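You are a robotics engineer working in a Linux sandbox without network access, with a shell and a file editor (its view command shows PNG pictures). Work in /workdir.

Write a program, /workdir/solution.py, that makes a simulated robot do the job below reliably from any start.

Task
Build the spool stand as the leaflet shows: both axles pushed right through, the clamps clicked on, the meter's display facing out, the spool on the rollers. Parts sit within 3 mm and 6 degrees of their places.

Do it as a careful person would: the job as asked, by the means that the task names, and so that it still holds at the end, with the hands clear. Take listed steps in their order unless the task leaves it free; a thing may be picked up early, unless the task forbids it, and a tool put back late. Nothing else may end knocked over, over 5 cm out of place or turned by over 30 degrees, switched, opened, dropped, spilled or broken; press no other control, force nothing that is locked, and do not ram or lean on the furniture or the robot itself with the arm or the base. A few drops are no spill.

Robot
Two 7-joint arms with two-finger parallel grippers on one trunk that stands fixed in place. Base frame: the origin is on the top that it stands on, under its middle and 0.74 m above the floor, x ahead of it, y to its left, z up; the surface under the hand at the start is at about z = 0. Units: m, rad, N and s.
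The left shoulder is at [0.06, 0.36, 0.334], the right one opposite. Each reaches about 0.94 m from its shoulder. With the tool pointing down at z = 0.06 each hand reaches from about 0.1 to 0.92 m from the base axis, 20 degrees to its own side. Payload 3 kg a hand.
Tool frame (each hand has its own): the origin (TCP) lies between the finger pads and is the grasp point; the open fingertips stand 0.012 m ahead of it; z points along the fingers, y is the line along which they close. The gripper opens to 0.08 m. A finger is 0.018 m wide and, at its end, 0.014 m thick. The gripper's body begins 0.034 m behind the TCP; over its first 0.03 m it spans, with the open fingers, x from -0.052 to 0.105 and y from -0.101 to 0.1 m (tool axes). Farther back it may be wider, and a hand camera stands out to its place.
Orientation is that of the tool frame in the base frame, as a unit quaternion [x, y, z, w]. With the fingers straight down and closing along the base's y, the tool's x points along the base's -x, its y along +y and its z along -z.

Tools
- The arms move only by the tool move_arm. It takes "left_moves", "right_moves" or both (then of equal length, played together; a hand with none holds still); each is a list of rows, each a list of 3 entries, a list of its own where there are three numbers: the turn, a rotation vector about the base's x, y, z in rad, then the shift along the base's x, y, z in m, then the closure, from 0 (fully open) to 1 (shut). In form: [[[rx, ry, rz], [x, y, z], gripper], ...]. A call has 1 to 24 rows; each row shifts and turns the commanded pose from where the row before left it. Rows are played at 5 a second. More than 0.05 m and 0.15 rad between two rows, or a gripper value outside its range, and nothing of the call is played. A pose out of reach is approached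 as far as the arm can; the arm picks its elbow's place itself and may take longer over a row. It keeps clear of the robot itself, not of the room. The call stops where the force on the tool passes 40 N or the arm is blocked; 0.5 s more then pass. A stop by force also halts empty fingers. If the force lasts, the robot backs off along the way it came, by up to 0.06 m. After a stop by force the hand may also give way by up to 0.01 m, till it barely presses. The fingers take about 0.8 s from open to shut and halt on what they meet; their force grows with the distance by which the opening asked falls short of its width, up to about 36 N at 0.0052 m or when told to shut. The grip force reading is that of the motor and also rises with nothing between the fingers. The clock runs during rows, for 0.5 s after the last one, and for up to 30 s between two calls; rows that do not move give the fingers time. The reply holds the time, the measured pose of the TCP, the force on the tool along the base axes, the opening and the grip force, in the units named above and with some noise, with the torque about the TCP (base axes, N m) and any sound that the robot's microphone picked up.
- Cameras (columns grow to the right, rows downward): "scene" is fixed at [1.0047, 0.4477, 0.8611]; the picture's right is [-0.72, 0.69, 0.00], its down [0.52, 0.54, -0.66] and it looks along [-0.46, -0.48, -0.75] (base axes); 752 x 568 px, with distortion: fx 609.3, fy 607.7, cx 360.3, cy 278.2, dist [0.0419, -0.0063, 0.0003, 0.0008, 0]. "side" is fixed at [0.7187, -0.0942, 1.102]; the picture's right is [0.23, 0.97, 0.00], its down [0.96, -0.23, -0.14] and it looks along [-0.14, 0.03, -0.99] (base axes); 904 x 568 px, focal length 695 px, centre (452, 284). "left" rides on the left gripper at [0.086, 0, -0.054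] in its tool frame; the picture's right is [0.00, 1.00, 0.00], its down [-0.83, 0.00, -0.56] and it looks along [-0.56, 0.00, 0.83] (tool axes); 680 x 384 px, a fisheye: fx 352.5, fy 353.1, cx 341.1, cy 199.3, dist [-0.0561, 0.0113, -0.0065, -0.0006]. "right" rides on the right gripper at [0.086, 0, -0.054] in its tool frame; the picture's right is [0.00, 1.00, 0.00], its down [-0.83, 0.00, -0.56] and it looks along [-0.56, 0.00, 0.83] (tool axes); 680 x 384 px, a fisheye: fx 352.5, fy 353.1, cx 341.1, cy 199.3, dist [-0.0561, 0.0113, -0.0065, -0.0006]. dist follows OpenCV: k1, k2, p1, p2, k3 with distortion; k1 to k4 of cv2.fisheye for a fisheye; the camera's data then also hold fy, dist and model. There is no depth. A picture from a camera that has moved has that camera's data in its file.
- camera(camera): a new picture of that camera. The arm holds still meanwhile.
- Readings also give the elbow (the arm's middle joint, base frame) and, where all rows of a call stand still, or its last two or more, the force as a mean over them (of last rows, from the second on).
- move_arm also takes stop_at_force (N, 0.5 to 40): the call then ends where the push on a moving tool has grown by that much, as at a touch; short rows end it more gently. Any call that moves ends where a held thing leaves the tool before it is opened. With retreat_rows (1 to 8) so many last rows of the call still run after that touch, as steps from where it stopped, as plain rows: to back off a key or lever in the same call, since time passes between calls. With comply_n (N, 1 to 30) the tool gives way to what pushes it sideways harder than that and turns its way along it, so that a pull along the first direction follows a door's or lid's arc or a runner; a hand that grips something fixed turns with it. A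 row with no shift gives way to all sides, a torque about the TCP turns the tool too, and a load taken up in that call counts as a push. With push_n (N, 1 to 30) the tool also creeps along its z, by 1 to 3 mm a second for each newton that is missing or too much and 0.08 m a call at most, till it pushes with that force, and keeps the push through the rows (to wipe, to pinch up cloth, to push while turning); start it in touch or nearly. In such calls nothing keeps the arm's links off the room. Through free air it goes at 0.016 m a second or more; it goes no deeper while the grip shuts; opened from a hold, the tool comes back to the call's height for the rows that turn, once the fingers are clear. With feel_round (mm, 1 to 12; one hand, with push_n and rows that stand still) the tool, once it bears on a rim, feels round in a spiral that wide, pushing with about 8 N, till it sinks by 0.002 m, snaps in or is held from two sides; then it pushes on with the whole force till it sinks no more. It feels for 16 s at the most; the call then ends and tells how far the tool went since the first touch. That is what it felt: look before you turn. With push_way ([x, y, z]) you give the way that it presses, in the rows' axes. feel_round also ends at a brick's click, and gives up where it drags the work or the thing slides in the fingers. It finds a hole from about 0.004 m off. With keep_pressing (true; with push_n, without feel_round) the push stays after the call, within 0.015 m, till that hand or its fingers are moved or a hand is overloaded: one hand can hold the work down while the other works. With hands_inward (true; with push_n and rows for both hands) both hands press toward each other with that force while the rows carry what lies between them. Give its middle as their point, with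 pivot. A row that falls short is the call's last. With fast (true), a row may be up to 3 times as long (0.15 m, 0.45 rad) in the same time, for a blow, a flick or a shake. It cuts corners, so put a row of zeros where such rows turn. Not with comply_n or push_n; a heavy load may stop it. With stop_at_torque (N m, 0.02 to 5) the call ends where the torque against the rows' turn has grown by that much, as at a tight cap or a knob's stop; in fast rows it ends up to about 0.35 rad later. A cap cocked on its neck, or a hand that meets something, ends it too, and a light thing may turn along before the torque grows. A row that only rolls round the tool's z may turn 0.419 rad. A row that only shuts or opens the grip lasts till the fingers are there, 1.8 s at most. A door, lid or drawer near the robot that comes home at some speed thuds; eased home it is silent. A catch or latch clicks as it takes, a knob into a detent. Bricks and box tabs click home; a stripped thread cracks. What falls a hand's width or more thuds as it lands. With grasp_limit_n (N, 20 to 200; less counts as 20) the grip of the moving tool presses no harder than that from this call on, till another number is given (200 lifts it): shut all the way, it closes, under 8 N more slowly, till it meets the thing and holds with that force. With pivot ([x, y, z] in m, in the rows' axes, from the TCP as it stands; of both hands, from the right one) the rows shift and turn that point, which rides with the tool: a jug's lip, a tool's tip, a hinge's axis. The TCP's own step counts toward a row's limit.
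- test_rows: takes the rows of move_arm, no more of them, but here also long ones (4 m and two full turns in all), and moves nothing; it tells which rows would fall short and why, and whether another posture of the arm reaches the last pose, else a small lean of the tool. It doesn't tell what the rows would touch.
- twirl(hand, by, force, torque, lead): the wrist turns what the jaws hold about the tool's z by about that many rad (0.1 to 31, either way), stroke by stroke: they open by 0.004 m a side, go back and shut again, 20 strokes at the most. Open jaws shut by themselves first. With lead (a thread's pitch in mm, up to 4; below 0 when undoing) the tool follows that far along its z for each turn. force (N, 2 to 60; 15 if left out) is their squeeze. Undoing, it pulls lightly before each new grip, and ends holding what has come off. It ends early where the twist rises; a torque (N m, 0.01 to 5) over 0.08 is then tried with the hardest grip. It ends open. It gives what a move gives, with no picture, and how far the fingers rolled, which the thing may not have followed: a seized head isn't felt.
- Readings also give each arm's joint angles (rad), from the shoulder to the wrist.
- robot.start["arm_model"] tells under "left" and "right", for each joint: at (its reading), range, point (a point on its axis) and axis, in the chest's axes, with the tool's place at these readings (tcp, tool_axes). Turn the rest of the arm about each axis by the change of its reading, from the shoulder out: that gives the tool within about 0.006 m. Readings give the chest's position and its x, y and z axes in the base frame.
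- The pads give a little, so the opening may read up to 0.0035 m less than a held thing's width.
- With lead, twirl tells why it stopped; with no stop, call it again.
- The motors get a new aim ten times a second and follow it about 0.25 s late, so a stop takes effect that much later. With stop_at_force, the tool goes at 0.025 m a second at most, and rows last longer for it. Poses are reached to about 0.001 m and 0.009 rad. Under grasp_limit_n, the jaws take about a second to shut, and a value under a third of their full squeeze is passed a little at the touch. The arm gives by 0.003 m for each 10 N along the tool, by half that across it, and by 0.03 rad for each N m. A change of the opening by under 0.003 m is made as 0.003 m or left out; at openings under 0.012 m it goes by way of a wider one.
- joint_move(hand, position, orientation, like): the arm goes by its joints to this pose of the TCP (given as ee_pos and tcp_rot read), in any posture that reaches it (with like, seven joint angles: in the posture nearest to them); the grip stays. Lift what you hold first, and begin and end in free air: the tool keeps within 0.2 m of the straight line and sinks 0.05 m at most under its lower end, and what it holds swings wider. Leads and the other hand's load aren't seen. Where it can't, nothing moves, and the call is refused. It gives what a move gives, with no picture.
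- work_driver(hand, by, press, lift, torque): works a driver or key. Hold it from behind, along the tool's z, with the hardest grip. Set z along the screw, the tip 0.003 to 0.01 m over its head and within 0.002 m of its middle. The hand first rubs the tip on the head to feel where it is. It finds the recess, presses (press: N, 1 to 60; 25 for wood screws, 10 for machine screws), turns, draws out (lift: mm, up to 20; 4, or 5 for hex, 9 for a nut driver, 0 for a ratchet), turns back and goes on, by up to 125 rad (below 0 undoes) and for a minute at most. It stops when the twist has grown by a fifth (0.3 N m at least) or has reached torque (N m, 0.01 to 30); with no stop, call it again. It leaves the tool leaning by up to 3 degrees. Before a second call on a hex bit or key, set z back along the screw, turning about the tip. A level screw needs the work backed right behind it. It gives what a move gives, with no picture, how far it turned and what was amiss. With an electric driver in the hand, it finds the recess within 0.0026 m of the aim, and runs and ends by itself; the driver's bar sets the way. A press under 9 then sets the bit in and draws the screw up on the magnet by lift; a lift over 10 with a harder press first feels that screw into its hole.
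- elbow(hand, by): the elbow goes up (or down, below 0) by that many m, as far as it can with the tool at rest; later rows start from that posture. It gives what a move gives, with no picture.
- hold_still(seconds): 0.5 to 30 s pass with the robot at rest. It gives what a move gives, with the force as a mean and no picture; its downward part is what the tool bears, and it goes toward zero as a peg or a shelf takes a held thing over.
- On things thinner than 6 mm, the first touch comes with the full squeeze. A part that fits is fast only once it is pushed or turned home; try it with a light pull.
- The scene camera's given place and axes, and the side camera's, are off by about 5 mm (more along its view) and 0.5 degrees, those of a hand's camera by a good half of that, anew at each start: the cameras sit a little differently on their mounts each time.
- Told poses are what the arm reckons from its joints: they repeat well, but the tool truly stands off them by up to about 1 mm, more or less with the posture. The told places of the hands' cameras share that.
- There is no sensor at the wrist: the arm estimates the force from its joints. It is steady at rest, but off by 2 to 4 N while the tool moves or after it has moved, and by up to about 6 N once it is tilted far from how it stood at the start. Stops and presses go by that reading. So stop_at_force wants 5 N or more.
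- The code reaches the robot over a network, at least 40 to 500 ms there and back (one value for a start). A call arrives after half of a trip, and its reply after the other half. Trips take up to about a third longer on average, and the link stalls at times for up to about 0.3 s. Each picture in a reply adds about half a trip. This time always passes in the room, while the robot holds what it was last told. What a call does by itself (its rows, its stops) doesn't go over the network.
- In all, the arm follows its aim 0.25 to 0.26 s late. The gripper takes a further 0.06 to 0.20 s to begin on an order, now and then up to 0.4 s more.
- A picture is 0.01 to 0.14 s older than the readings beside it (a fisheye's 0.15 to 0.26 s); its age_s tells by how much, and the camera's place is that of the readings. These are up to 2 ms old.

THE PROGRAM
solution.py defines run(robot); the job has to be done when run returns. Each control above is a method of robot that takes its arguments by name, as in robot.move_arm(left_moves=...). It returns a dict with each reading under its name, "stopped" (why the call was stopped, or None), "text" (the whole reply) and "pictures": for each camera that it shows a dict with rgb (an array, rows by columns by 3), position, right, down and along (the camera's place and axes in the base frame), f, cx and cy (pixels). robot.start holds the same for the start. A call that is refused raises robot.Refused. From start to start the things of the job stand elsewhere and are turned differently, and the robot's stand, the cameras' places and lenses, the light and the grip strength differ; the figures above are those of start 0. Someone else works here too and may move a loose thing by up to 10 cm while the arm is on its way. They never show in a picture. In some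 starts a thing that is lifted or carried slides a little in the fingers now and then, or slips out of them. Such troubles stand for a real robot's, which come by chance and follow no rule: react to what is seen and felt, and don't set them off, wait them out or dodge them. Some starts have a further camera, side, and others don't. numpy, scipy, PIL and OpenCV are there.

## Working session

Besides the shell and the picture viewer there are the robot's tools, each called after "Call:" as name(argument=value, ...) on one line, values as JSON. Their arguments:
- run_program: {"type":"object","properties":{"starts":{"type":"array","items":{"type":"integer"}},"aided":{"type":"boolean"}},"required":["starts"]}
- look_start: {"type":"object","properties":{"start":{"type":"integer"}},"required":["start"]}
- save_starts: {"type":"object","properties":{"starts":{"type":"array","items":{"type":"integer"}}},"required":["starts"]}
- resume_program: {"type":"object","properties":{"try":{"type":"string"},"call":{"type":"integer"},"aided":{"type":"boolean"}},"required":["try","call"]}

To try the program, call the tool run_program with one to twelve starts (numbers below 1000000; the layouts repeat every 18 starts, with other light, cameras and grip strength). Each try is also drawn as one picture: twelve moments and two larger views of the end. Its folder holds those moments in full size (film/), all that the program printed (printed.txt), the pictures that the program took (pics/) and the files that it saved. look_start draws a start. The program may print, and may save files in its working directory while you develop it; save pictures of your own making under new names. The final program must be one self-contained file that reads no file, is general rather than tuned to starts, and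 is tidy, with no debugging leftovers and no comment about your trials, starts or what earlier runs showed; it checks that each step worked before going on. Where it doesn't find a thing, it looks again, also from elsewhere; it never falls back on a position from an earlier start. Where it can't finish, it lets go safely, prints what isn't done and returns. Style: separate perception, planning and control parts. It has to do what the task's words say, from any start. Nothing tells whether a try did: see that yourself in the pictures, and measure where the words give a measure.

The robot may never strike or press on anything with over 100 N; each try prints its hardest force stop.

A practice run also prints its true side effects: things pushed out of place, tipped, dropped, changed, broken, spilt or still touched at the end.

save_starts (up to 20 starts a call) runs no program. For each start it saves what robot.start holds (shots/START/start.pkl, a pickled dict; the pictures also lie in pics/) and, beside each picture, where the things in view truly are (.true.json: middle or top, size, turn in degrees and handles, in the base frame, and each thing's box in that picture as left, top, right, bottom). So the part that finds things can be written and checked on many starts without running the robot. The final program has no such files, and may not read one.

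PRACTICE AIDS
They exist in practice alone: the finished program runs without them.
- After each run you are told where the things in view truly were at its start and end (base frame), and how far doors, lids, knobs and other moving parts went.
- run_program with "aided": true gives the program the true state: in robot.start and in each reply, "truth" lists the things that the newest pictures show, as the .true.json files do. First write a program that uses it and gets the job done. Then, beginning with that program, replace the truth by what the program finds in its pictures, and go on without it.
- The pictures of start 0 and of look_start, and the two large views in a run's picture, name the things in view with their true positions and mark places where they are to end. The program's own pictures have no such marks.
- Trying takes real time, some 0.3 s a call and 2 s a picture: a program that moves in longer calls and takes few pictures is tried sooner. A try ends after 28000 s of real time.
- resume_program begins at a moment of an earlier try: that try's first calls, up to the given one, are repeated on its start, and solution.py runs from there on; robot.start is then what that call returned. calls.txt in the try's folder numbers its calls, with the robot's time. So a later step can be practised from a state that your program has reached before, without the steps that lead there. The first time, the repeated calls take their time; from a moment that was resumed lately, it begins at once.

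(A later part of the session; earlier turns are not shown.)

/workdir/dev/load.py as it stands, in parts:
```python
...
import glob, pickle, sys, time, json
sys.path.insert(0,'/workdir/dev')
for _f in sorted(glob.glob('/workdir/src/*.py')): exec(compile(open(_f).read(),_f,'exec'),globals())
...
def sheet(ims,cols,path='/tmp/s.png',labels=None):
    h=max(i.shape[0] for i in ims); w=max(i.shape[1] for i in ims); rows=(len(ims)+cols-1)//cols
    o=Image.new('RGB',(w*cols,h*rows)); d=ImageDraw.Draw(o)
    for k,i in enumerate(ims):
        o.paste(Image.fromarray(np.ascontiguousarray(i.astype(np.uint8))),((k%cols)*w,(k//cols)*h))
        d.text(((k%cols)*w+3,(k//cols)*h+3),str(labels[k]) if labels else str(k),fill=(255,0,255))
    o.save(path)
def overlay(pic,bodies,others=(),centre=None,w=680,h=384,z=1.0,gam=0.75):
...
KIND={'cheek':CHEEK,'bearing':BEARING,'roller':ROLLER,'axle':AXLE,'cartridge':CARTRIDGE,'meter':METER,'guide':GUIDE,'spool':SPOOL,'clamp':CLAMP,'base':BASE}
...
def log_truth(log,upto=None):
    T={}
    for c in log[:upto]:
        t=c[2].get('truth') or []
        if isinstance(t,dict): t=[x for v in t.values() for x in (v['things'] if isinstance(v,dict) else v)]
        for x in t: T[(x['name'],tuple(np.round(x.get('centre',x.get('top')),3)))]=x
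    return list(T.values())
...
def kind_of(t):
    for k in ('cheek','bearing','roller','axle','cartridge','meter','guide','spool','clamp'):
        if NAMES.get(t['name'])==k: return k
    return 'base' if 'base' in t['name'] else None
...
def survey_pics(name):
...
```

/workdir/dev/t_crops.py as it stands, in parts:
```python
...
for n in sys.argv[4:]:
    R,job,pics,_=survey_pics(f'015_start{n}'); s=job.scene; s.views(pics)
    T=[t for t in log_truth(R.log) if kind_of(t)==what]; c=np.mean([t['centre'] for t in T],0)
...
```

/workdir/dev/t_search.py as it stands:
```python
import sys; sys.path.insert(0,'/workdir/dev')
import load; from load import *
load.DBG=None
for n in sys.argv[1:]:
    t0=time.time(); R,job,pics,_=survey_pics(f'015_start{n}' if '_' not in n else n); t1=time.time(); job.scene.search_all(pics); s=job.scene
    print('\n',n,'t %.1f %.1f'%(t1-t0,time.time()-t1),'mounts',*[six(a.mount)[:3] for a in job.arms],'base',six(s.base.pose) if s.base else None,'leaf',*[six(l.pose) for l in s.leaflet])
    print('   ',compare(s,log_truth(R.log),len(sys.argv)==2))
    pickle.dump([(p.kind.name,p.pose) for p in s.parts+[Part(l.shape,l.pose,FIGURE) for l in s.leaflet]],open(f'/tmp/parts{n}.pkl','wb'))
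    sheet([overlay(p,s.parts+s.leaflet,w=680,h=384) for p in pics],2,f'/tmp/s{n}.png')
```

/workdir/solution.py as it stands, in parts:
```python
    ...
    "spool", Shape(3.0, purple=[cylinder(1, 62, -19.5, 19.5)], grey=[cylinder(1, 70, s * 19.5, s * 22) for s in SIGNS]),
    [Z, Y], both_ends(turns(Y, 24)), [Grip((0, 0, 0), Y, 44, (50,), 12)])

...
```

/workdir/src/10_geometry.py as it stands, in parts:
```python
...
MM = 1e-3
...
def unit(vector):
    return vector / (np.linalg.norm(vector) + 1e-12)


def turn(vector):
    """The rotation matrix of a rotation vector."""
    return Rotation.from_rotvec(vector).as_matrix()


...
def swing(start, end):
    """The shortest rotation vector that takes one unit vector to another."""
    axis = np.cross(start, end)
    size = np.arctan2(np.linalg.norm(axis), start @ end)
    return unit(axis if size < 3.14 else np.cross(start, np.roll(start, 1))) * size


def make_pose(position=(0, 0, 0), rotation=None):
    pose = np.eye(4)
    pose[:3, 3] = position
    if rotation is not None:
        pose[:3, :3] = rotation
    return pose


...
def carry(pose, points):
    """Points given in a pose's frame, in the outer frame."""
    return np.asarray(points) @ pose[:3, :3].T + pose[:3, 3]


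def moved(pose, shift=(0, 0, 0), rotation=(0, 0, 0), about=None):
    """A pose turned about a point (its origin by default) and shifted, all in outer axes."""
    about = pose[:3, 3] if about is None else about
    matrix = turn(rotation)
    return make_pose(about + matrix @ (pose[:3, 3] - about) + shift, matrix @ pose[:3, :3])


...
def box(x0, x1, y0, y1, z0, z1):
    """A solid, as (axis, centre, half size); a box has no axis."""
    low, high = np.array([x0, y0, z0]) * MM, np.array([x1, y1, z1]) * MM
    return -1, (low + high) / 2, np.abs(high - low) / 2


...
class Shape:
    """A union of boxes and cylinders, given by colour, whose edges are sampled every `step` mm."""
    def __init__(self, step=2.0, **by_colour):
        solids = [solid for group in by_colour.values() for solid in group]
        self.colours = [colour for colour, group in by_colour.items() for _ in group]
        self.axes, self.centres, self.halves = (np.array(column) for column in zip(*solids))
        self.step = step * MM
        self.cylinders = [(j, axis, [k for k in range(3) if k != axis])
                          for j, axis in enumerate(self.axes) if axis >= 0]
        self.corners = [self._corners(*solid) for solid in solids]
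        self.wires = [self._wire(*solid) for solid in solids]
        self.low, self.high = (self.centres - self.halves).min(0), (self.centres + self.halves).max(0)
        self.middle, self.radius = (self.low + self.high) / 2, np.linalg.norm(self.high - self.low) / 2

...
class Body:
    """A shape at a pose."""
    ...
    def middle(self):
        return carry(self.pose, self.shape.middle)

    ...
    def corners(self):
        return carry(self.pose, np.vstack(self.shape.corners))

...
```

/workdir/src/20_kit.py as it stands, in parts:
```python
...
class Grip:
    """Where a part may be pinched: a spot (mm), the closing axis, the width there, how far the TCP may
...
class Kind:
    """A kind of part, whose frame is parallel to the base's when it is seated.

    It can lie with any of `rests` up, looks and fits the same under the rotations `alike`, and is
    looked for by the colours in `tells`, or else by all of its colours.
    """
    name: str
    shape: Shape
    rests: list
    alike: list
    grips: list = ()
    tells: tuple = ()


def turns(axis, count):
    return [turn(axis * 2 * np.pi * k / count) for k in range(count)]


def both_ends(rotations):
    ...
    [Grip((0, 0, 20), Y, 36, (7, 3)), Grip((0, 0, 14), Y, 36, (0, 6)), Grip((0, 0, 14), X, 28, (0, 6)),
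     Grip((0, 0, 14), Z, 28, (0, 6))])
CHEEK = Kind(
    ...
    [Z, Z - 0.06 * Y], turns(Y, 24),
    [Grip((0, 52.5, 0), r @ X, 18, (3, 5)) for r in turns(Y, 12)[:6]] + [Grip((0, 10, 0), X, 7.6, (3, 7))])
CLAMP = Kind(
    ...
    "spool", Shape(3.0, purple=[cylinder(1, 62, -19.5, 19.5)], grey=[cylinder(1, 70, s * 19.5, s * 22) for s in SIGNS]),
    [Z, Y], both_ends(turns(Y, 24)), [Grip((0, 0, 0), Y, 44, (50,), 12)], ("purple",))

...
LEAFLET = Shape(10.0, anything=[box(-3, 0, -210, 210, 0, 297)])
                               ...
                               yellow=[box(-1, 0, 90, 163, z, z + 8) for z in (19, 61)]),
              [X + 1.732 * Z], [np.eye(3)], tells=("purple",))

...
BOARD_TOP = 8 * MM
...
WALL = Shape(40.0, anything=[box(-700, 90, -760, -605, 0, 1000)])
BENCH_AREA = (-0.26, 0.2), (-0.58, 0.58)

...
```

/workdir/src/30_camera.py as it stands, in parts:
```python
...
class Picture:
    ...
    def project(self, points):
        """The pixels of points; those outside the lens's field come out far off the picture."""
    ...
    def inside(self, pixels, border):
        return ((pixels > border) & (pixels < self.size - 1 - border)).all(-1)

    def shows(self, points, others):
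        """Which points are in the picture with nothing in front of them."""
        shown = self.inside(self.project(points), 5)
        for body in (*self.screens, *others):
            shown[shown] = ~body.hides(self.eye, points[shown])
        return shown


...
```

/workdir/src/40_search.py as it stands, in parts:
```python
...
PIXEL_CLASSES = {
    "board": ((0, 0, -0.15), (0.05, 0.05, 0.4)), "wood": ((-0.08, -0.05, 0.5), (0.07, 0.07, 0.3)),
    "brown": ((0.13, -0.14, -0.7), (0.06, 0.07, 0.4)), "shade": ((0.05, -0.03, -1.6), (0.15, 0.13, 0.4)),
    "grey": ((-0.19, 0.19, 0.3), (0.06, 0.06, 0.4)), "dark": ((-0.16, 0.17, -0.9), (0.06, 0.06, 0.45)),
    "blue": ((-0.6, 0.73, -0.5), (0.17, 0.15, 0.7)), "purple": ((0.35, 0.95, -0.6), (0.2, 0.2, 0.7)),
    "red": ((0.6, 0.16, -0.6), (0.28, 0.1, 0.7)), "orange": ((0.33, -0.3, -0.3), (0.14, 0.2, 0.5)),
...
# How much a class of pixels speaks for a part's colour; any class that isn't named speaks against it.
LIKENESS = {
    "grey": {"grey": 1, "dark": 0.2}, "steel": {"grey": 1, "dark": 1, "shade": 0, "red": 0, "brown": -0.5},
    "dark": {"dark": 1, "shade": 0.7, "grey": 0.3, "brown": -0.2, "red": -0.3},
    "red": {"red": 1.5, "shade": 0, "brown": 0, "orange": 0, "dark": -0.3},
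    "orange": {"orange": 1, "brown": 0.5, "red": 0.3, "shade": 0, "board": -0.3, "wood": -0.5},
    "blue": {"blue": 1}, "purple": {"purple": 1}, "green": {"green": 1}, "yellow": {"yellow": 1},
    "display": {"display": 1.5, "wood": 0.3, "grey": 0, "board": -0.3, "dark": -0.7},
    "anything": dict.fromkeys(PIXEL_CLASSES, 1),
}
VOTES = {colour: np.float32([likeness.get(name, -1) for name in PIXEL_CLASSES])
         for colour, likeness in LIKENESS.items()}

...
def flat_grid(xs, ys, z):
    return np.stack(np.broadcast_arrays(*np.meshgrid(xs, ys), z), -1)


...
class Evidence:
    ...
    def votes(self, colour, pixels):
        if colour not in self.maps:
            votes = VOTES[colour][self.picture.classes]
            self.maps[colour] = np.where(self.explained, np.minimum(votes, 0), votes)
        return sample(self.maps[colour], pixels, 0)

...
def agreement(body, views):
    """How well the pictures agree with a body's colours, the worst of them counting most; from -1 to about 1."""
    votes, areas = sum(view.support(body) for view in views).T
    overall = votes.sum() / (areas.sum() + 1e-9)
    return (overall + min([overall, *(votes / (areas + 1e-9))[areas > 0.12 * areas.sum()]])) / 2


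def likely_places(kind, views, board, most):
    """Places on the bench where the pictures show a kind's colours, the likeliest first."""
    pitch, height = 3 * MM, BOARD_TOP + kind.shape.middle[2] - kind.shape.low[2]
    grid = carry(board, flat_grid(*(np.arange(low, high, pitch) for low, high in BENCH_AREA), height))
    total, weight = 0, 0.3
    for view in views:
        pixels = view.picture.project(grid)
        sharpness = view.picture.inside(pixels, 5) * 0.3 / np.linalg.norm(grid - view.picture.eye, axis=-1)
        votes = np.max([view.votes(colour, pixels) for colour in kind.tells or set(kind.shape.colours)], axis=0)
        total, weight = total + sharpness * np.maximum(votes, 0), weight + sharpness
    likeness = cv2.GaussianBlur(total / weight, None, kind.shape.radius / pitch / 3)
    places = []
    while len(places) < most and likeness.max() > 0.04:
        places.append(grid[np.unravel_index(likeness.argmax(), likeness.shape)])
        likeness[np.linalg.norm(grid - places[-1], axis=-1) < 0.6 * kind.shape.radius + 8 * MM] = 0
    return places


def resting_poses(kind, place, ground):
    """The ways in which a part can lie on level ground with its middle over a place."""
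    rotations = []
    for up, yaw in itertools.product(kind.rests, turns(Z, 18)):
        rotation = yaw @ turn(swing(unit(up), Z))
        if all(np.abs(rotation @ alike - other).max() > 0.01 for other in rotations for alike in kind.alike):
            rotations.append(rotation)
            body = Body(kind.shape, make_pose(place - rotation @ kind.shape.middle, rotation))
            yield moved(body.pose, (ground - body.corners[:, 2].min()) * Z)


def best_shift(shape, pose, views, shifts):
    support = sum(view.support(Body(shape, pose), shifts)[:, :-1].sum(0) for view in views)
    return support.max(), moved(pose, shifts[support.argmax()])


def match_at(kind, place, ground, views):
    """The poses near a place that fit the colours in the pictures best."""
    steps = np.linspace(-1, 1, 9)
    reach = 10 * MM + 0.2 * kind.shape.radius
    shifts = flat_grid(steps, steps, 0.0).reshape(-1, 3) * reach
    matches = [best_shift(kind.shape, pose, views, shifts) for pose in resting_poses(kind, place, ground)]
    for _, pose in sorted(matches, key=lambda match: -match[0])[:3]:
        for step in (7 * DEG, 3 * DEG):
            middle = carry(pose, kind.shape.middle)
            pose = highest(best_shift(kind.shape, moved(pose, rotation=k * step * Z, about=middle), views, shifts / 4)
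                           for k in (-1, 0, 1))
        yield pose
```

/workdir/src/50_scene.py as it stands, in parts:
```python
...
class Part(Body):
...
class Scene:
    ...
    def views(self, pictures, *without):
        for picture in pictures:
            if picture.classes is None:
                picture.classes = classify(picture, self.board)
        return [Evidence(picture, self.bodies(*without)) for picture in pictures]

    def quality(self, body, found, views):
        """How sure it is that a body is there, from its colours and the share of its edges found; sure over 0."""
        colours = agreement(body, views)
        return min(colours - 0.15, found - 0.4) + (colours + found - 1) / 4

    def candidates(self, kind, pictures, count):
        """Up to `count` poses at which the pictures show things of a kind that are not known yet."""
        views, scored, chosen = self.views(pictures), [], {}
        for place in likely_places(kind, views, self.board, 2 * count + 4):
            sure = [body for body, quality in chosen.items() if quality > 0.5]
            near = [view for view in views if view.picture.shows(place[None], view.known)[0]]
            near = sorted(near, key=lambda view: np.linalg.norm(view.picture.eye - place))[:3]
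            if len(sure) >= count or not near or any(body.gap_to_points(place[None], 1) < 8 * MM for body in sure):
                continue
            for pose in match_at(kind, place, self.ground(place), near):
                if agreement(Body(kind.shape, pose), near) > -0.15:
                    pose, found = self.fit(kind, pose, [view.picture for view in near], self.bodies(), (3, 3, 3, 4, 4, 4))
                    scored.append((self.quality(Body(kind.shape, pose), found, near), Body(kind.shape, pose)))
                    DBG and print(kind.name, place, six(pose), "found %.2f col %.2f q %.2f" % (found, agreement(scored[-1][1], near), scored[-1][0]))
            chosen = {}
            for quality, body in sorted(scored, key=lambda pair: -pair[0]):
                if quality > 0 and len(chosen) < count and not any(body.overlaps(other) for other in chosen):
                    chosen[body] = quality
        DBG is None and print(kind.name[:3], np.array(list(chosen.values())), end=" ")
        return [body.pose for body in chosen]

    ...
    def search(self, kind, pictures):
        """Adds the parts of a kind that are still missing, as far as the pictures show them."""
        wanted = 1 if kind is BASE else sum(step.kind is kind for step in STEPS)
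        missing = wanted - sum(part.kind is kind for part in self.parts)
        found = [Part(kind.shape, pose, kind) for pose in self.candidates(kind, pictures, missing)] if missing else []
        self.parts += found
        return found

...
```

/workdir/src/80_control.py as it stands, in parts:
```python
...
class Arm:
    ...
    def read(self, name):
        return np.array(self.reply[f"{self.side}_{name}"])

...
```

View /tmp/s.png

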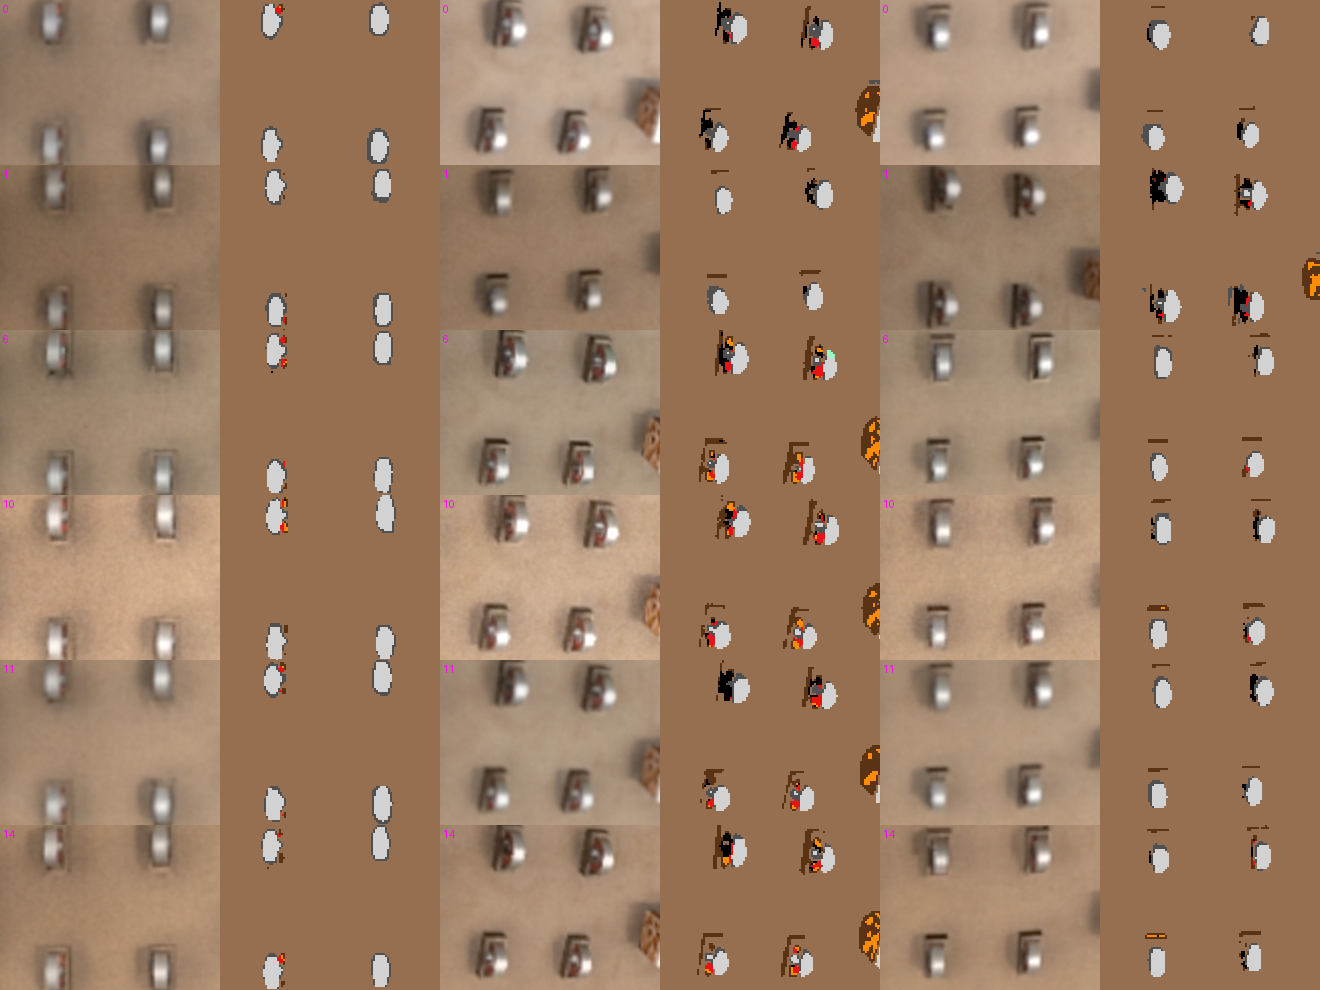

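```bash
cd /workdir && python - <<'EOF'
p='src/40_search.py'; s=open(p).read()
a=s.index('LIKENESS = {'); b=s.index('VOTES = ')
s=s[:a]+'''LIKENESS = {
    "grey": {"grey": 1, "dark": 0.2},
    "steel": {"grey": 1, "dark": 1, "shade": 0.3, "red": 0.3, "brown": 0, "orange": 0, "board": -0.3},
    "dark": {"dark": 1, "shade": 1, "grey": 0.8, "brown": 0.2, "red": -0.3, "board": -0.5},
    "red": {"red": 1.5, "shade": 0.3, "brown": 0.3, "orange": 0.3, "dark": 0, "grey": -0.3, "board": -0.3},
    "orange": {"orange": 1, "brown": 0.5, "red": 0.3, "shade": 0, "board": -0.3, "wood": -0.5},
    "blue": {"blue": 1}, "purple": {"purple": 1}, "green": {"green": 1}, "yellow": {"yellow": 1},
    "display": {"display": 1.5, "wood": 0.3, "grey": 0, "board": 0.3, "dark": 0, "brown": 0, "shade": 0},
    "anything": dict.fromkeys(PIXEL_CLASSES, 1),
}
'''+s[b:]
s=s.replace('''        votes = np.max([view.votes(colour, pixels) for colour in kind.tells or set(kind.shape.colours)], axis=0)
''','''        votes = np.max([view.votes(colour, pixels) for colour in kind.tells or kind.shape.colours[:1]], axis=0)
''')
s=s.replace('''    likeness = cv2.GaussianBlur(total / weight, None, kind.shape.radius / pitch / 3)
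''','''    near, around = (cv2.GaussianBlur(total / weight, None, share * kind.shape.radius / pitch) for share in (0.25, 1))
    likeness = near - around
''')
s=s.replace("total + sharpness * np.maximum(votes, 0)","total + sharpness * np.maximum(2 * votes - 1, 0)")
s=s.replace("likeness.max() > 0.04","likeness.max() > 0.03")
s=s.replace('''def likely_places(''','''def standing_out(body, views):
    """How well the pictures agree with a body's colours, less what speaks for these all round it as well."""
    shifts = 1.2 * body.shape.radius * np.array([rotation[0] for rotation in turns(Z, 8)])
    support = sum(view.support(body, shifts, 10).sum(0) for view in views)
    return agreement(body, views) - max(0.0, np.median(support[:-1]) / (support[-1] + 1e-9))


def likely_places(''')
open(p,'w').write(s)
p='src/50_scene.py'; s=open(p).read()
s=s.replace("colours = agreement(body, views)","colours = standing_out(body, views)").replace("if agreement(Body(kind.shape, pose), near) > -0.15","if standing_out(Body(kind.shape, pose), near) > -0.1").replace("found, agreement(scored","found, standing_out(scored")
open(p,'w').write(s)
p='src/20_kit.py'; s=open(p).read()
s=s.replace('''or else by all of its colours.''','''or else by the first of its colours.''')
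s=s.replace('''[Grip((0, 0, 0), Y, 44, (50,), 12)], ("purple",))''','''[Grip((0, 0, 0), Y, 44, (50,), 12)])''').replace(''', tells=("purple",))''',')')
s=s.replace('''     Grip((0, 0, 14), Z, 28, (0, 6))])''','''     Grip((0, 0, 14), Z, 28, (0, 6))], ("orange", "grey"))''')
open(p,'w').write(s)
EOF
export OMP_NUM_THREADS=1 OPENBLAS_NUM_THREADS=1; (python dev/t_search.py 0 1 2 3 6 8 > /tmp/a.txt 2>&1 &  python dev/t_search.py 9 10 11 12 14 16 > /tmp/b.txt 2>&1; wait); cat /tmp/a.txt /tmp/b.txt | sed 's/mounts.*//'
```

```text
lea [0.61] spo [0.71] bas [0.6] che [0.57 0.53] cla [0.66 0.64] gui [0.56] axl [0.57 0.52] car [0.37] rol [0.57 0.51] met [0.73] bea [0.54 0.51 0.22 0.1 ] 
 0 t 1.3 27.2 
    ['cheek [-0.5 -2.5  3. ]', 'cheek [-0.3 -2.7  2.3]', 'axle [ 0.8 -2.3  1.7]', 'roller [ 0.1 -2.8 -1.3]', 'clamp [-0.3 -1.6  2.9]', 'clamp [-0.2 -1.8  2.5]']
lea [0.55] spo [0.66] bas [0.56] che [0.64 0.59] cla [0.68 0.63] gui [0.59] axl [0.53 0.47] car [0.45] rol [0.47 0.45] met [0.47] bea [0.52 0.3  0.21 0.18] 
 1 t 1.2 39.2 
    ['axle [ 1.3 -2.4  1.3]']
lea [0.53] spo [0.67] bas [0.58] che [0.66 0.65] cla [0.69 0.66] gui [0.56] axl [0.45 0.4 ] car [0.5] rol [0.54 0.51] met [0.06] bea [0.55 0.45 0.41 0.36] 
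 2 t 1.2 37.9 
    ['axle [ 3.8 -1.1  0.1]', 'MISSING meter@[0.6  0.45 0.02]', 'EXTRA meter@[ 0.7  -0.4   0.01]']
lea [0.64] spo [0.72] bas [0.63] che [0.62 0.61] cla [0.68 0.66] gui [0.59] axl [0.49 0.41] car [0.41] rol [0.54 0.5 ] met [0.66] bea [0.51 0.43 0.43 0.39] 
 3 t 1.1 33.1 
    ['MISSING bearing@[ 0.59 -0.2   0.02]', 'MISSING bearing@[ 0.52 -0.27  0.02]', 'EXTRA bearing@[0.2  0.2  0.01]', 'EXTRA bearing@[0.21 0.2  0.01]']
lea [0.53] spo [0.66] bas [0.61] che [0.65 0.63] cla [0.72 0.69] gui [0.66] axl [0.42 0.39] car [0.47] rol [0.61 0.5 ] met [0.43] bea [0.46 0.35 0.31 0.22] 
 6 t 1.1 36.1 
    ['axle [ 2.8 -1.6  1.9]', 'meter [-1.2 -2.1  1.7]']
lea [0.51] spo [0.63] bas [0.54] che [0.63 0.59] cla [0.67 0.67] gui [0.55] axl [0.49 0.44] car [0.33] rol [0.62 0.4 ] met [0.43] bea [0.47 0.47 0.29 0.17] 
 8 t 0.9 40.5 
    ['axle [ 0.7 -2.2  2. ]', 'roller [ 2.1 -0.8 -2.1]', 'cartridge [ 1.7 -0.3  3.8]']
lea [0.54] spo [0.71] bas [0.5] che [0.54 0.49] cla [0.65 0.63] gui [0.56] axl [0.41 0.41] car [0.43] rol [0.44 0.33] met [0.29] bea [0.54 0.53 0.24 0.21] 
 9 t 1.5 51.3 
    ['cheek [ 3.5  0.1 -2. ]', 'bearing [ 1.6  2.7 -2.3]', 'bearing [ 3.7  1.4 -1.5]', 'bearing [ 3.1  3.5 -1.3]', 'roller [ 2.5  2.3 -0.8]', 'axle [ 3.5 -1.8  3.5]', 'axle [ 2.8 -2.1 -3.4]', 'cartridge [ 1.1 -1.  -3.8]', 'meter [-2.4 -0.8  3.7]', 'guide [ 1.6  1.7 -2.1]', 'clamp [-1.6  1.9 -2.1]', 'clamp [-1.4  2.3 -1.6]']
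lea [0.62] spo [0.7] bas [0.58] che [0.67 0.66] cla [0.69 0.66] gui [0.59] axl [] car [0.47] rol [0.56 0.5 ] met [0.63] bea [0.46 0.24 0.24 0.13] 
 10 t 1.2 33.4 
    ['MISSING bearing@[ 0.59 -0.2   0.02]', 'MISSING bearing@[ 0.52 -0.27  0.02]', 'MISSING bearing@[ 0.52 -0.2   0.02]', 'MISSING axle', 'MISSING axle', 'meter [2.3 0.5 2. ]', 'clamp [-1.4 -0.2 -2.8]', 'EXTRA bearing@[0.53 0.2  0.01]', 'EXTRA bearing@[0.54 0.19 0.03]', 'EXTRA bearing@[0.6  0.26 0.01]']
lea [0.54] spo [0.7] bas [0.59] che [0.63 0.58] cla [0.67 0.65] gui [0.51] axl [0.46] car [0.47] rol [0.49 0.45] met [0.45] bea [0.56 0.49 0.34 0.32] 
 11 t 1.2 41.2 
    ['MISSING bearing@[ 0.52 -0.36  0.02]', 'MISSING axle@[0.59 0.12 0.02]', 'EXTRA bearing@[0.6  0.09 0.03]']
lea [0.59] spo [0.63] bas [0.59] che [0.66 0.62] cla [0.72 0.68] gui [0.62] axl [0.52 0.  ] car [0.52] rol [0.64 0.59] met [0.13] bea [0.61 0.56 0.41 0.39] 
 12 t 1.0 33.7 
    ['MISSING axle@[0.59 0.22 0.02]', 'EXTRA axle@[ 0.62 -0.63  0.01]']
lea [0.57] spo [0.66] bas [0.56] che [0.66 0.57] cla [0.68 0.68] gui [0.62] axl [] car [0.51] rol [0.63 0.56] met [] bea [0.32 0.31 0.29 0.24] 
 14 t 1.1 29.2 
    ['MISSING bearing@[ 0.59 -0.2   0.02]', 'MISSING bearing@[ 0.52 -0.27  0.02]', 'MISSING axle', 'roller [-0.1 -1.8 -2.6]', 'MISSING axle', 'MISSING meter', 'EXTRA bearing@[0.6  0.19 0.02]', 'EXTRA bearing@[0.54 0.2  0.02]']
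lea [0.56] spo [0.69] bas [0.56] che [0.59 0.56] cla [0.72 0.63] gui [0.58] axl [0.47 0.4 ] car [0.48] rol [0.54 0.52] met [0.21] bea [0.61 0.61 0.6  0.5 ] 
 16 t 1.2 29.1 
    ['MISSING bearing@[ 0.62 -0.17  0.02]', 'axle [-1.6 -6.1 -1.1]', 'axle [-1.  -4.6 -0.2]', 'meter [11.  -3.4  0.9]', 'spool [ 1.  -3.   0.1]', 'EXTRA bearing@[-0.04  0.29  0.01]']
```

```bash
cd /workdir && cat > /tmp/t.py <<'EOF'
import sys; sys.path.insert(0,'/workdir/dev')
import load; from load import *
n=sys.argv[1]; kind=KIND[sys.argv[2]]
R,job,pics,_=survey_pics('015_start'+n); s=job.scene
order=['spool','base','cheek','clamp','guide','axle','cartridge','roller','meter','bearing']
for k,p in pickle.load(open(f'/tmp/parts{n}.pkl','rb')):
    if k=='leaflet': s.leaflet=[Body(LEAFLET,p)]
    elif order.index(k)<order.index(kind.name): s.parts.append(Part(KIND[k].shape,p,KIND[k]))
load.DBG=1
print([(t['centre'],t['yaw'],t['tilt']) for t in log_truth(R.log) if kind_of(t)==kind.name])
print(np.array(likely_places(kind,s.views(pics),s.board,8))*1000)
s.search(kind,pics)
EOF
python /tmp/t.py 14 axle | cut -c1-150;  python /tmp/t.py 14 meter | cut -c1-150; python /tmp/t.py 2 meter | cut -c1-150
```

```text
[([0.594, 0.222, 0.021], 0.0, 90), ([0.534, 0.222, 0.021], 0.0, 90)]
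[[ 357.31 -244.11   16.98]
 [ 429.37 -238.93   16.98]
 [ 574.48 -141.56   16.98]
 [ 685.24  367.22   16.98]
 [ 569.57  485.53   16.98]
 [ 684.76  325.22   16.98]
 [ 686.09  442.21   16.98]
 [ 682.73  145.23   16.98]]
axle [ 0.36 -0.24  0.02] [ 361.57 -248.57   18.89   -0.02   -5.39  179.58] found 0.33 col 0.03 q -0.28
axle [ 0.36 -0.24  0.02] [ 361.69 -252.71   23.35    0.     -0.     -0.89] found 0.41 col 0.14 q -0.12
axle [ 0.36 -0.24  0.02] [ 353.29 -252.34   23.86    0.     -0.     -0.2 ] found 0.43 col 0.14 q -0.11
axle [ 0.43 -0.24  0.02] [ 436.1  -225.1    14.32   -0.31   -5.2   173.12] found 0.38 col 0.06 q -0.23
axle [ 0.43 -0.24  0.02] [ 426.02 -223.17   19.15   -0.02    5.38 -179.49] found 0.46 col 0.13 q -0.12
axle [ 0.43 -0.24  0.02] [ 437.25 -230.89   22.29    0.     -0.     -1.03] found 0.36 col -0.01 q -0.33
axle [ 0.57 -0.14  0.02] [ 586.4  -109.03   15.93   -3.38    0.78  -26.03] found 0.30 col -0.08 q -0.42
axle [ 0.57 -0.14  0.02] [ 589.47 -111.67   20.63    0.01   -0.    -33.68] found 0.30 col -0.08 q -0.42
axle [ 0.57 -0.14  0.02] [ 586.51 -108.86   15.23   -3.38    0.78  -25.85] found 0.30 col -0.08 q -0.42
[([0.568, 0.476, 0.016], 154.0, 0)]
[[682.56 130.23  23.98]
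 [683.31 196.23  23.98]
 [682.86 157.23  23.98]
 [685.48 388.22  23.98]
 [686.09 442.21  23.98]
 [685.04 349.22  23.98]
 [563.54 482.6   23.98]
 [683.61 223.23  23.98]]
meter [0.68 0.13 0.02] [683.24 140.08   6.63   0.83  74.46   1.16] found 0.54 col 0.09 q -0.16
meter [0.68 0.13 0.02] [ 713.88  140.1    15.79 -142.52   -1.67  108.71] found 0.56 col 0.09 q -0.15
meter [0.68 0.13 0.02] [683.52 140.19   5.73   0.03  74.57   0.54] found 0.51 col 0.08 q -0.18
meter [0.68 0.2  0.02] [686.6  184.68  -4.76  -0.05  73.95   0.81] found 0.52 col 0.07 q -0.19
meter [0.68 0.2  0.02] [ 716.65  184.78    8.16  127.03    0.55 -127.03] found 0.42 col 0.16 q -0.09
meter [0.68 0.2  0.02] [686.61 184.53  -4.72   0.07  73.97   1.86] found 0.52 col 0.07 q -0.19
meter [0.68 0.16 0.02] [682.79 166.27   7.78   0.17  74.36   0.07] found 0.45 col 0.12 q -0.14
meter [0.68 0.16 0.02] [ 713.51  166.08   16.68 -143.21    0.09  108.82] found 0.48 col 0.12 q -0.13
meter [0.68 0.16 0.02] [686.51 170.68  -4.08  -0.59  73.97  -1.21] found 0.42 col 0.06 q -0.22
meter [0.69 0.39 0.02] [686.3  401.41  -3.56   0.5   73.32   0.17] found 0.49 col 0.07 q -0.18
meter [0.69 0.39 0.02] [ 713.59  399.58   16.55  143.32   -1.9  -108.65] found 0.51 col 0.13 q -0.11
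meter [0.69 0.39 0.02] [685.44 400.49   6.6   -0.65  90.     0.66] found 0.32 col 0.11 q -0.22
meter [0.69 0.44 0.02] [684.46 448.9    8.69  -0.58  90.     0.59] found 0.38 col 0.19 q -0.12
meter [0.69 0.44 0.02] [ 716.32  449.27    8.84  126.96    0.72 -126.96] found 0.49 col 0.18 q -0.05
meter [0.69 0.44 0.02] [684.45 449.83   8.79   1.26  90.    -1.26] found 0.39 col 0.19 q -0.11
meter [0.69 0.35 0.02] [686.69 366.05  -4.8    0.54  73.67   1.01] found 0.38 col 0.02 q -0.28
meter [0.69 0.35 0.02] [ 713.71  365.91   15.91 -142.99   -1.72  108.47] found 0.43 col 0.07 q -0.20
meter [0.69 0.35 0.02] [683.03 361.55   6.87  -0.55  74.26  -1.97] found 0.40 col 0.06 q -0.22
[([0.602, 0.447, 0.021], -90.0, 13)]
[[ 518.48 -206.34   24.05]
 [ 678.09 -445.94   24.05]
 [ 518.63 -266.34   24.05]
 [ 677.95 -388.94   24.05]
 [ 678.01 -415.94   24.05]
 [ 587.63 -266.17   24.05]
 [ 585.47 -593.17   24.04]
 [ 456.51  564.5    24.06]]
meter [ 0.52 -0.21  0.02] [ 529.05 -212.09   14.12  -67.42  -70.46  -67.43] found 0.25 col -0.10 q -0.46
meter [ 0.52 -0.21  0.02] [ 514.99 -204.     15.98   85.    -57.56   85.  ] found 0.14 col -0.11 q -0.50
meter [ 0.52 -0.21  0.02] [ 527.95 -215.55   12.86  -77.83  -63.33  -77.83] found 0.19 col -0.11 q -0.49
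meter [ 0.68 -0.45  0.02] [ 693.45 -449.16   28.9   175.21   -5.26   -6.31] found 0.58 col 0.13 q -0.09
meter [ 0.68 -0.45  0.02] [ 691.32 -450.     -2.59   -0.01    0.01   -1.68] found 0.53 col 0.15 q -0.07
meter [ 0.68 -0.45  0.02] [ 698.48 -448.12   29.08  177.14  -31.97   -0.01] found 0.46 col 0.20 q -0.04
meter [ 0.52 -0.27  0.02] [ 507.99 -273.29   16.7   -69.37  -69.22  -69.38] found 0.25 col -0.10 q -0.46
meter [ 0.52 -0.27  0.02] [ 526.32 -257.18   14.07   79.86  -61.77   79.86] found 0.18 col -0.08 q -0.46
meter [ 0.52 -0.27  0.02] [ 507.21 -267.13   14.02   86.22  -56.5    86.23] found 0.17 col -0.11 q -0.50
meter [ 0.68 -0.39  0.02] [ 690.91 -401.89   29.96  180.     -0.29   -0.01] found 0.50 col 0.27 q 0.04
meter [ 0.68 -0.39  0.02] [ 690.9  -401.88   -2.16   -0.      0.     -0.37] found 0.49 col 0.26 q 0.02
meter [ 0.68 -0.39  0.02] [ 699.   -401.12   25.82  177.53  -20.92   -9.73] found 0.50 col 0.33 q 0.06
meter [ 0.68 -0.42  0.02] [ 692.74 -433.16   29.13  174.49   -4.41   -4.44] found 0.51 col 0.17 q -0.06
meter [ 0.68 -0.42  0.02] [ 691.48 -434.3    -2.84   -0.01    0.01   -2.11] found 0.51 col 0.20 q -0.03
meter [ 0.68 -0.42  0.02] [ 697.81 -425.16   27.63  177.75  -28.33   -0.02] found 0.44 col 0.30 q -0.03
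```

```bash
cd /workdir && python - <<'EOF'
p='src/20_kit.py'; s=open(p).read()
s=s.replace('''    tells: tuple = ()
''','''    tells: tuple = ()

    @cached_property
    def mark(self):
        """The piece of it that it is looked for by."""
        return Shape(**{colour: self.shape.by_colour[colour] for colour in self.tells or self.shape.colours[:1]})
''')
s=s.replace('''[Grip((0, 10, 0), X, 7.6, (3, 7))])''','''[Grip((0, 10, 0), X, 7.6, (3, 7))],
    ("red",))''')
open(p,'w').write(s)
p='src/10_geometry.py'; s=open(p).read()
s=s.replace('''        self.colours = [colour for''','''        self.by_colour = by_colour
        self.colours = [colour for''')
open(p,'w').write(s)
p='src/40_search.py'; s=open(p).read()
a=s.index('def likely_places'); b=s.index('def best_shift')
s=s[:a]+'''def likely_places(kind, views, board, most):
    """Places on the bench where the pictures show a patch like a kind's mark, the likeliest first."""
    mark, pitch = kind.mark, 3 * MM
    grid = flat_grid(*(np.arange(low - 0.12, high + 0.12, pitch) for low, high in zip(BENCH.low[:2], BENCH.high)),
                     BOARD_TOP + mark.middle[2] - kind.shape.low[2])
    on_bench = ((grid > BENCH.low) & (grid < BENCH.high))[..., :2].all(-1)
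    grid = carry(board, grid)
    total, weight = 0, 0.3
    for view in views:
        pixels = view.picture.project(grid)
        sharpness = view.picture.inside(pixels, 5) * 0.3 / np.linalg.norm(grid - view.picture.eye, axis=-1)
        votes = np.max([view.votes(colour, pixels) for colour in mark.by_colour], axis=0)
        total, weight = total + sharpness * np.maximum(2 * votes - 1, 0), weight + sharpness
    too_big = np.ones((2 * int(mark.radius / pitch) + 3,) * 2)
    likeness = cv2.GaussianBlur(total / weight, None, 0.25 * mark.radius / pitch)
    likeness = cv2.morphologyEx(likeness, cv2.MORPH_TOPHAT, too_big) * on_bench
    places = []
    while len(places) < most and likeness.max() > 0.06:
        places.append(grid[np.unravel_index(likeness.argmax(), likeness.shape)])
        likeness[np.linalg.norm(grid - places[-1], axis=-1) < 0.6 * mark.radius + 8 * MM] = 0
    return places


def resting_poses(kind, place, ground):
    """The ways in which a part can lie on level ground with its mark over a place."""
    slenderness = 2 * kind.shape.radius / (kind.shape.high - kind.shape.low).min()
    rotations = np.zeros((1, 3, 3))
    for up, yaw in itertools.product(kind.rests, turns(Z, 12 + 2 * int(1.5 * slenderness))):
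        rotation = yaw @ turn(swing(unit(up), Z))
        if np.abs(rotation @ kind.alike - rotations[:, None]).max((2, 3)).min() > 0.1:
            rotations = np.vstack([rotations, [rotation]])
            body = Body(kind.shape, make_pose(place - rotation @ kind.mark.middle, rotation))
            yield moved(body.pose, (ground - body.corners[:, 2].min()) * Z)


'''+s[b:]
s=s.replace("reach = 10 * MM + 0.2 * kind.shape.radius","reach = 8 * MM + 0.25 * kind.mark.radius")
open(p,'w').write(s)
p='src/20_kit.py'; s=open(p).read()
s=s.replace("BENCH_AREA = (-0.26, 0.2), (-0.58, 0.58)","BENCH = Shape(100.0, anything=[box(-300, 204, -595, 590, -30, 0)])")
open(p,'w').write(s)
EOF
export OMP_NUM_THREADS=1 OPENBLAS_NUM_THREADS=1; (python dev/t_search.py 0 1 2 3 6 8 > /tmp/a.txt 2>&1 &  python dev/t_search.py 9 10 11 12 14 16 > /tmp/b.txt 2>&1; wait); cat /tmp/a.txt /tmp/b.txt | sed 's/mounts.*//' | sed -E "s/'[a-z]+ \[[^]]*\]',? ?//g"
```

```text
lea [0.61] spo [0.71] bas [0.6] che [0.57 0.53] cla [0.66 0.64] gui [0.55] axl [0.57 0.52] car [0.47] rol [0.58 0.51] met [0.73] bea [0.53 0.42 0.39 0.32] 
 0 t 1.1 24.0 
    ['MISSING bearing@[ 0.59 -0.27  0.02]', 'MISSING bearing@[ 0.52 -0.27  0.02]', 'EXTRA bearing@[0.2  0.2  0.01]', 'EXTRA bearing@[ 0.22 -0.22  0.01]']
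lea [0.55] spo [0.66] bas [0.56] che [0.64 0.59] cla [0.68 0.63] gui [0.6] axl [0.53 0.47] car [0.45] rol [0.47 0.45] met [0.47] bea [0.45 0.3  0.22 0.18] 
 1 t 1.1 36.3 
    []
lea [0.53] spo [0.67] bas [0.58] che [0.66 0.65] cla [0.69 0.66] gui [0.56] axl [0.45 0.41] car [0.5] rol [0.55 0.51] met [0.42] bea [0.55 0.52 0.49 0.42] 
 2 t 1.0 32.9 
    ['MISSING bearing@[ 0.59 -0.2   0.02]', 'MISSING meter@[0.6  0.45 0.02]', 'EXTRA meter@[ 0.6  -0.62  0.02]', 'EXTRA bearing@[ 0.2  -0.22  0.01]']
lea [0.64] spo [0.72] bas [0.63] che [0.62 0.61] cla [0.68 0.66] gui [0.59] axl [0.49 0.42] car [0.42] rol [0.54 0.53] met [0.66] bea [0.52 0.44 0.4  0.37] 
 3 t 1.0 26.6 
    ['MISSING bearing@[ 0.52 -0.27  0.02]', 'EXTRA bearing@[0.21 0.2  0.01]']
lea [0.53] spo [0.66] bas [0.62] che [0.65 0.63] cla [0.72 0.69] gui [0.66] axl [0.43 0.39] car [0.47] rol [0.61 0.5 ] met [0.43] bea [0.45 0.35 0.31 0.23] 
 6 t 1.2 32.8 
    []
lea [0.51] spo [0.63] bas [0.54] che [0.63 0.59] cla [0.67 0.67] gui [0.55] axl [0.48 0.28] car [0.33] rol [0.62 0.44] met [0.43] bea [0.47 0.27 0.18 0.17] 
 8 t 1.1 35.6 
    []
lea [0.55] spo [0.7] bas [0.5] che [0.54 0.49] cla [0.65 0.62] gui [0.53] axl [0.41 0.41] car [0.47] rol [0.44 0.36] met [0.36] bea [0.54 0.51 0.23 0.21] 
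 9 t 1.1 52.9 
    ['MISSING roller@[ 0.36 -0.23  0.03]', 'MISSING meter@[0.6  0.42 0.02]', 'EXTRA roller@[ 0.61 -0.63  0.03]', 'EXTRA meter@[ 0.66 -0.62  0.02]']
lea [0.64] spo [0.7] bas [0.58] che [0.67 0.66] cla [0.69 0.66] gui [0.58] axl [0.51 0.48] car [0.47] rol [0.56 0.5 ] met [0.63] bea [0.47 0.4  0.4  0.38] 
 10 t 1.1 33.1 
    ['MISSING bearing@[ 0.59 -0.27  0.02]', 'MISSING bearing@[ 0.52 -0.27  0.02]', 'MISSING bearing@[ 0.52 -0.2   0.02]', 'EXTRA bearing@[0.2  0.2  0.01]', 'EXTRA bearing@[0.22 0.2  0.01]', 'EXTRA bearing@[ 0.22 -0.22  0.01]']
lea [0.54] spo [0.7] bas [0.59] che [0.63 0.58] cla [0.67 0.65] gui [0.52] axl [0.46 0.46] car [0.49] rol [0.49 0.47] met [0.45] bea [0.55 0.3  0.25 0.14] 
 11 t 1.1 37.4 
    []
lea [0.59] spo [0.63] bas [0.62] che [0.66 0.63] cla [0.72 0.68] gui [0.62] axl [0.52 0.39] car [0.52] rol [0.64 0.59] met [0.48] bea [0.62 0.56 0.43 0.41] 
 12 t 1.0 31.8 
    ['MISSING bearing@[ 0.52 -0.27  0.02]', 'MISSING meter@[0.53 0.49 0.02]', 'EXTRA meter@[ 0.6  -0.62  0.02]', 'EXTRA bearing@[ 0.2  -0.22  0.01]']
lea [0.57] spo [0.66] bas [0.56] che [0.66 0.57] cla [0.68 0.68] gui [0.63] axl [0.47 0.41] car [0.52] rol [0.63 0.56] met [0.46] bea [0.39 0.32 0.31 0.28] 
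 14 t 0.9 27.7 
    ['MISSING bearing@[ 0.59 -0.27  0.02]', 'MISSING meter@[0.57 0.48 0.02]', 'EXTRA meter@[ 0.6  -0.62  0.02]', 'EXTRA bearing@[ 0.22 -0.22  0.01]']
lea [0.56] spo [0.69] bas [0.56] che [0.59 0.57] cla [0.71 0.63] gui [0.58] axl [0.5  0.48] car [0.48] rol [0.54 0.52] met [0.42] bea [0.62 0.61 0.61 0.56] 
 16 t 1.0 26.9 
    ['MISSING bearing@[ 0.63 -0.08  0.02]', 'MISSING bearing@[ 0.62 -0.17  0.02]', 'MISSING meter@[0.3  0.36 0.01]', 'EXTRA meter@[ 0.92 -0.38  0.02]', 'EXTRA bearing@[-0.04  0.28  0.01]', 'EXTRA bearing@[-0.05  0.29  0.01]']
```

```bash
cd /workdir && cat > /tmp/t.py <<'EOF'
import sys; sys.path.insert(0,'/workdir/dev')
import load; from load import *
ims=[]
for n,k,cs in (('10','bearing',[(0.2,0.2,0.01),(0.22,-0.22,0.01)]),('12','meter',[(0.6,-0.62,0.02)]),('16','meter',[(0.92,-0.38,0.02)])):
    R,job,pics,_=survey_pics('015_start'+n)
    P=pickle.load(open(f'/tmp/parts{n}.pkl','rb'))
    B=[Body(KIND[a].shape if a!='leaflet' else LEAFLET,p) for a,p in P if a in(k,'leaflet')]+[Body(BENCH,job.scene.board),Body(WALL,job.scene.board)]
    for c in cs:
        c=np.array(c); near=sorted([p for p in pics if p.shows(c[None],[])[0]],key=lambda p:np.linalg.norm(p.eye-c))[:3]
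        ims+=[overlay(p,B,centre=c,w=400,h=280,z=1.5) for p in (near*3)[:3]]
sheet(ims,3)
EOF
python /tmp/t.py
```

```text
(no output)
```

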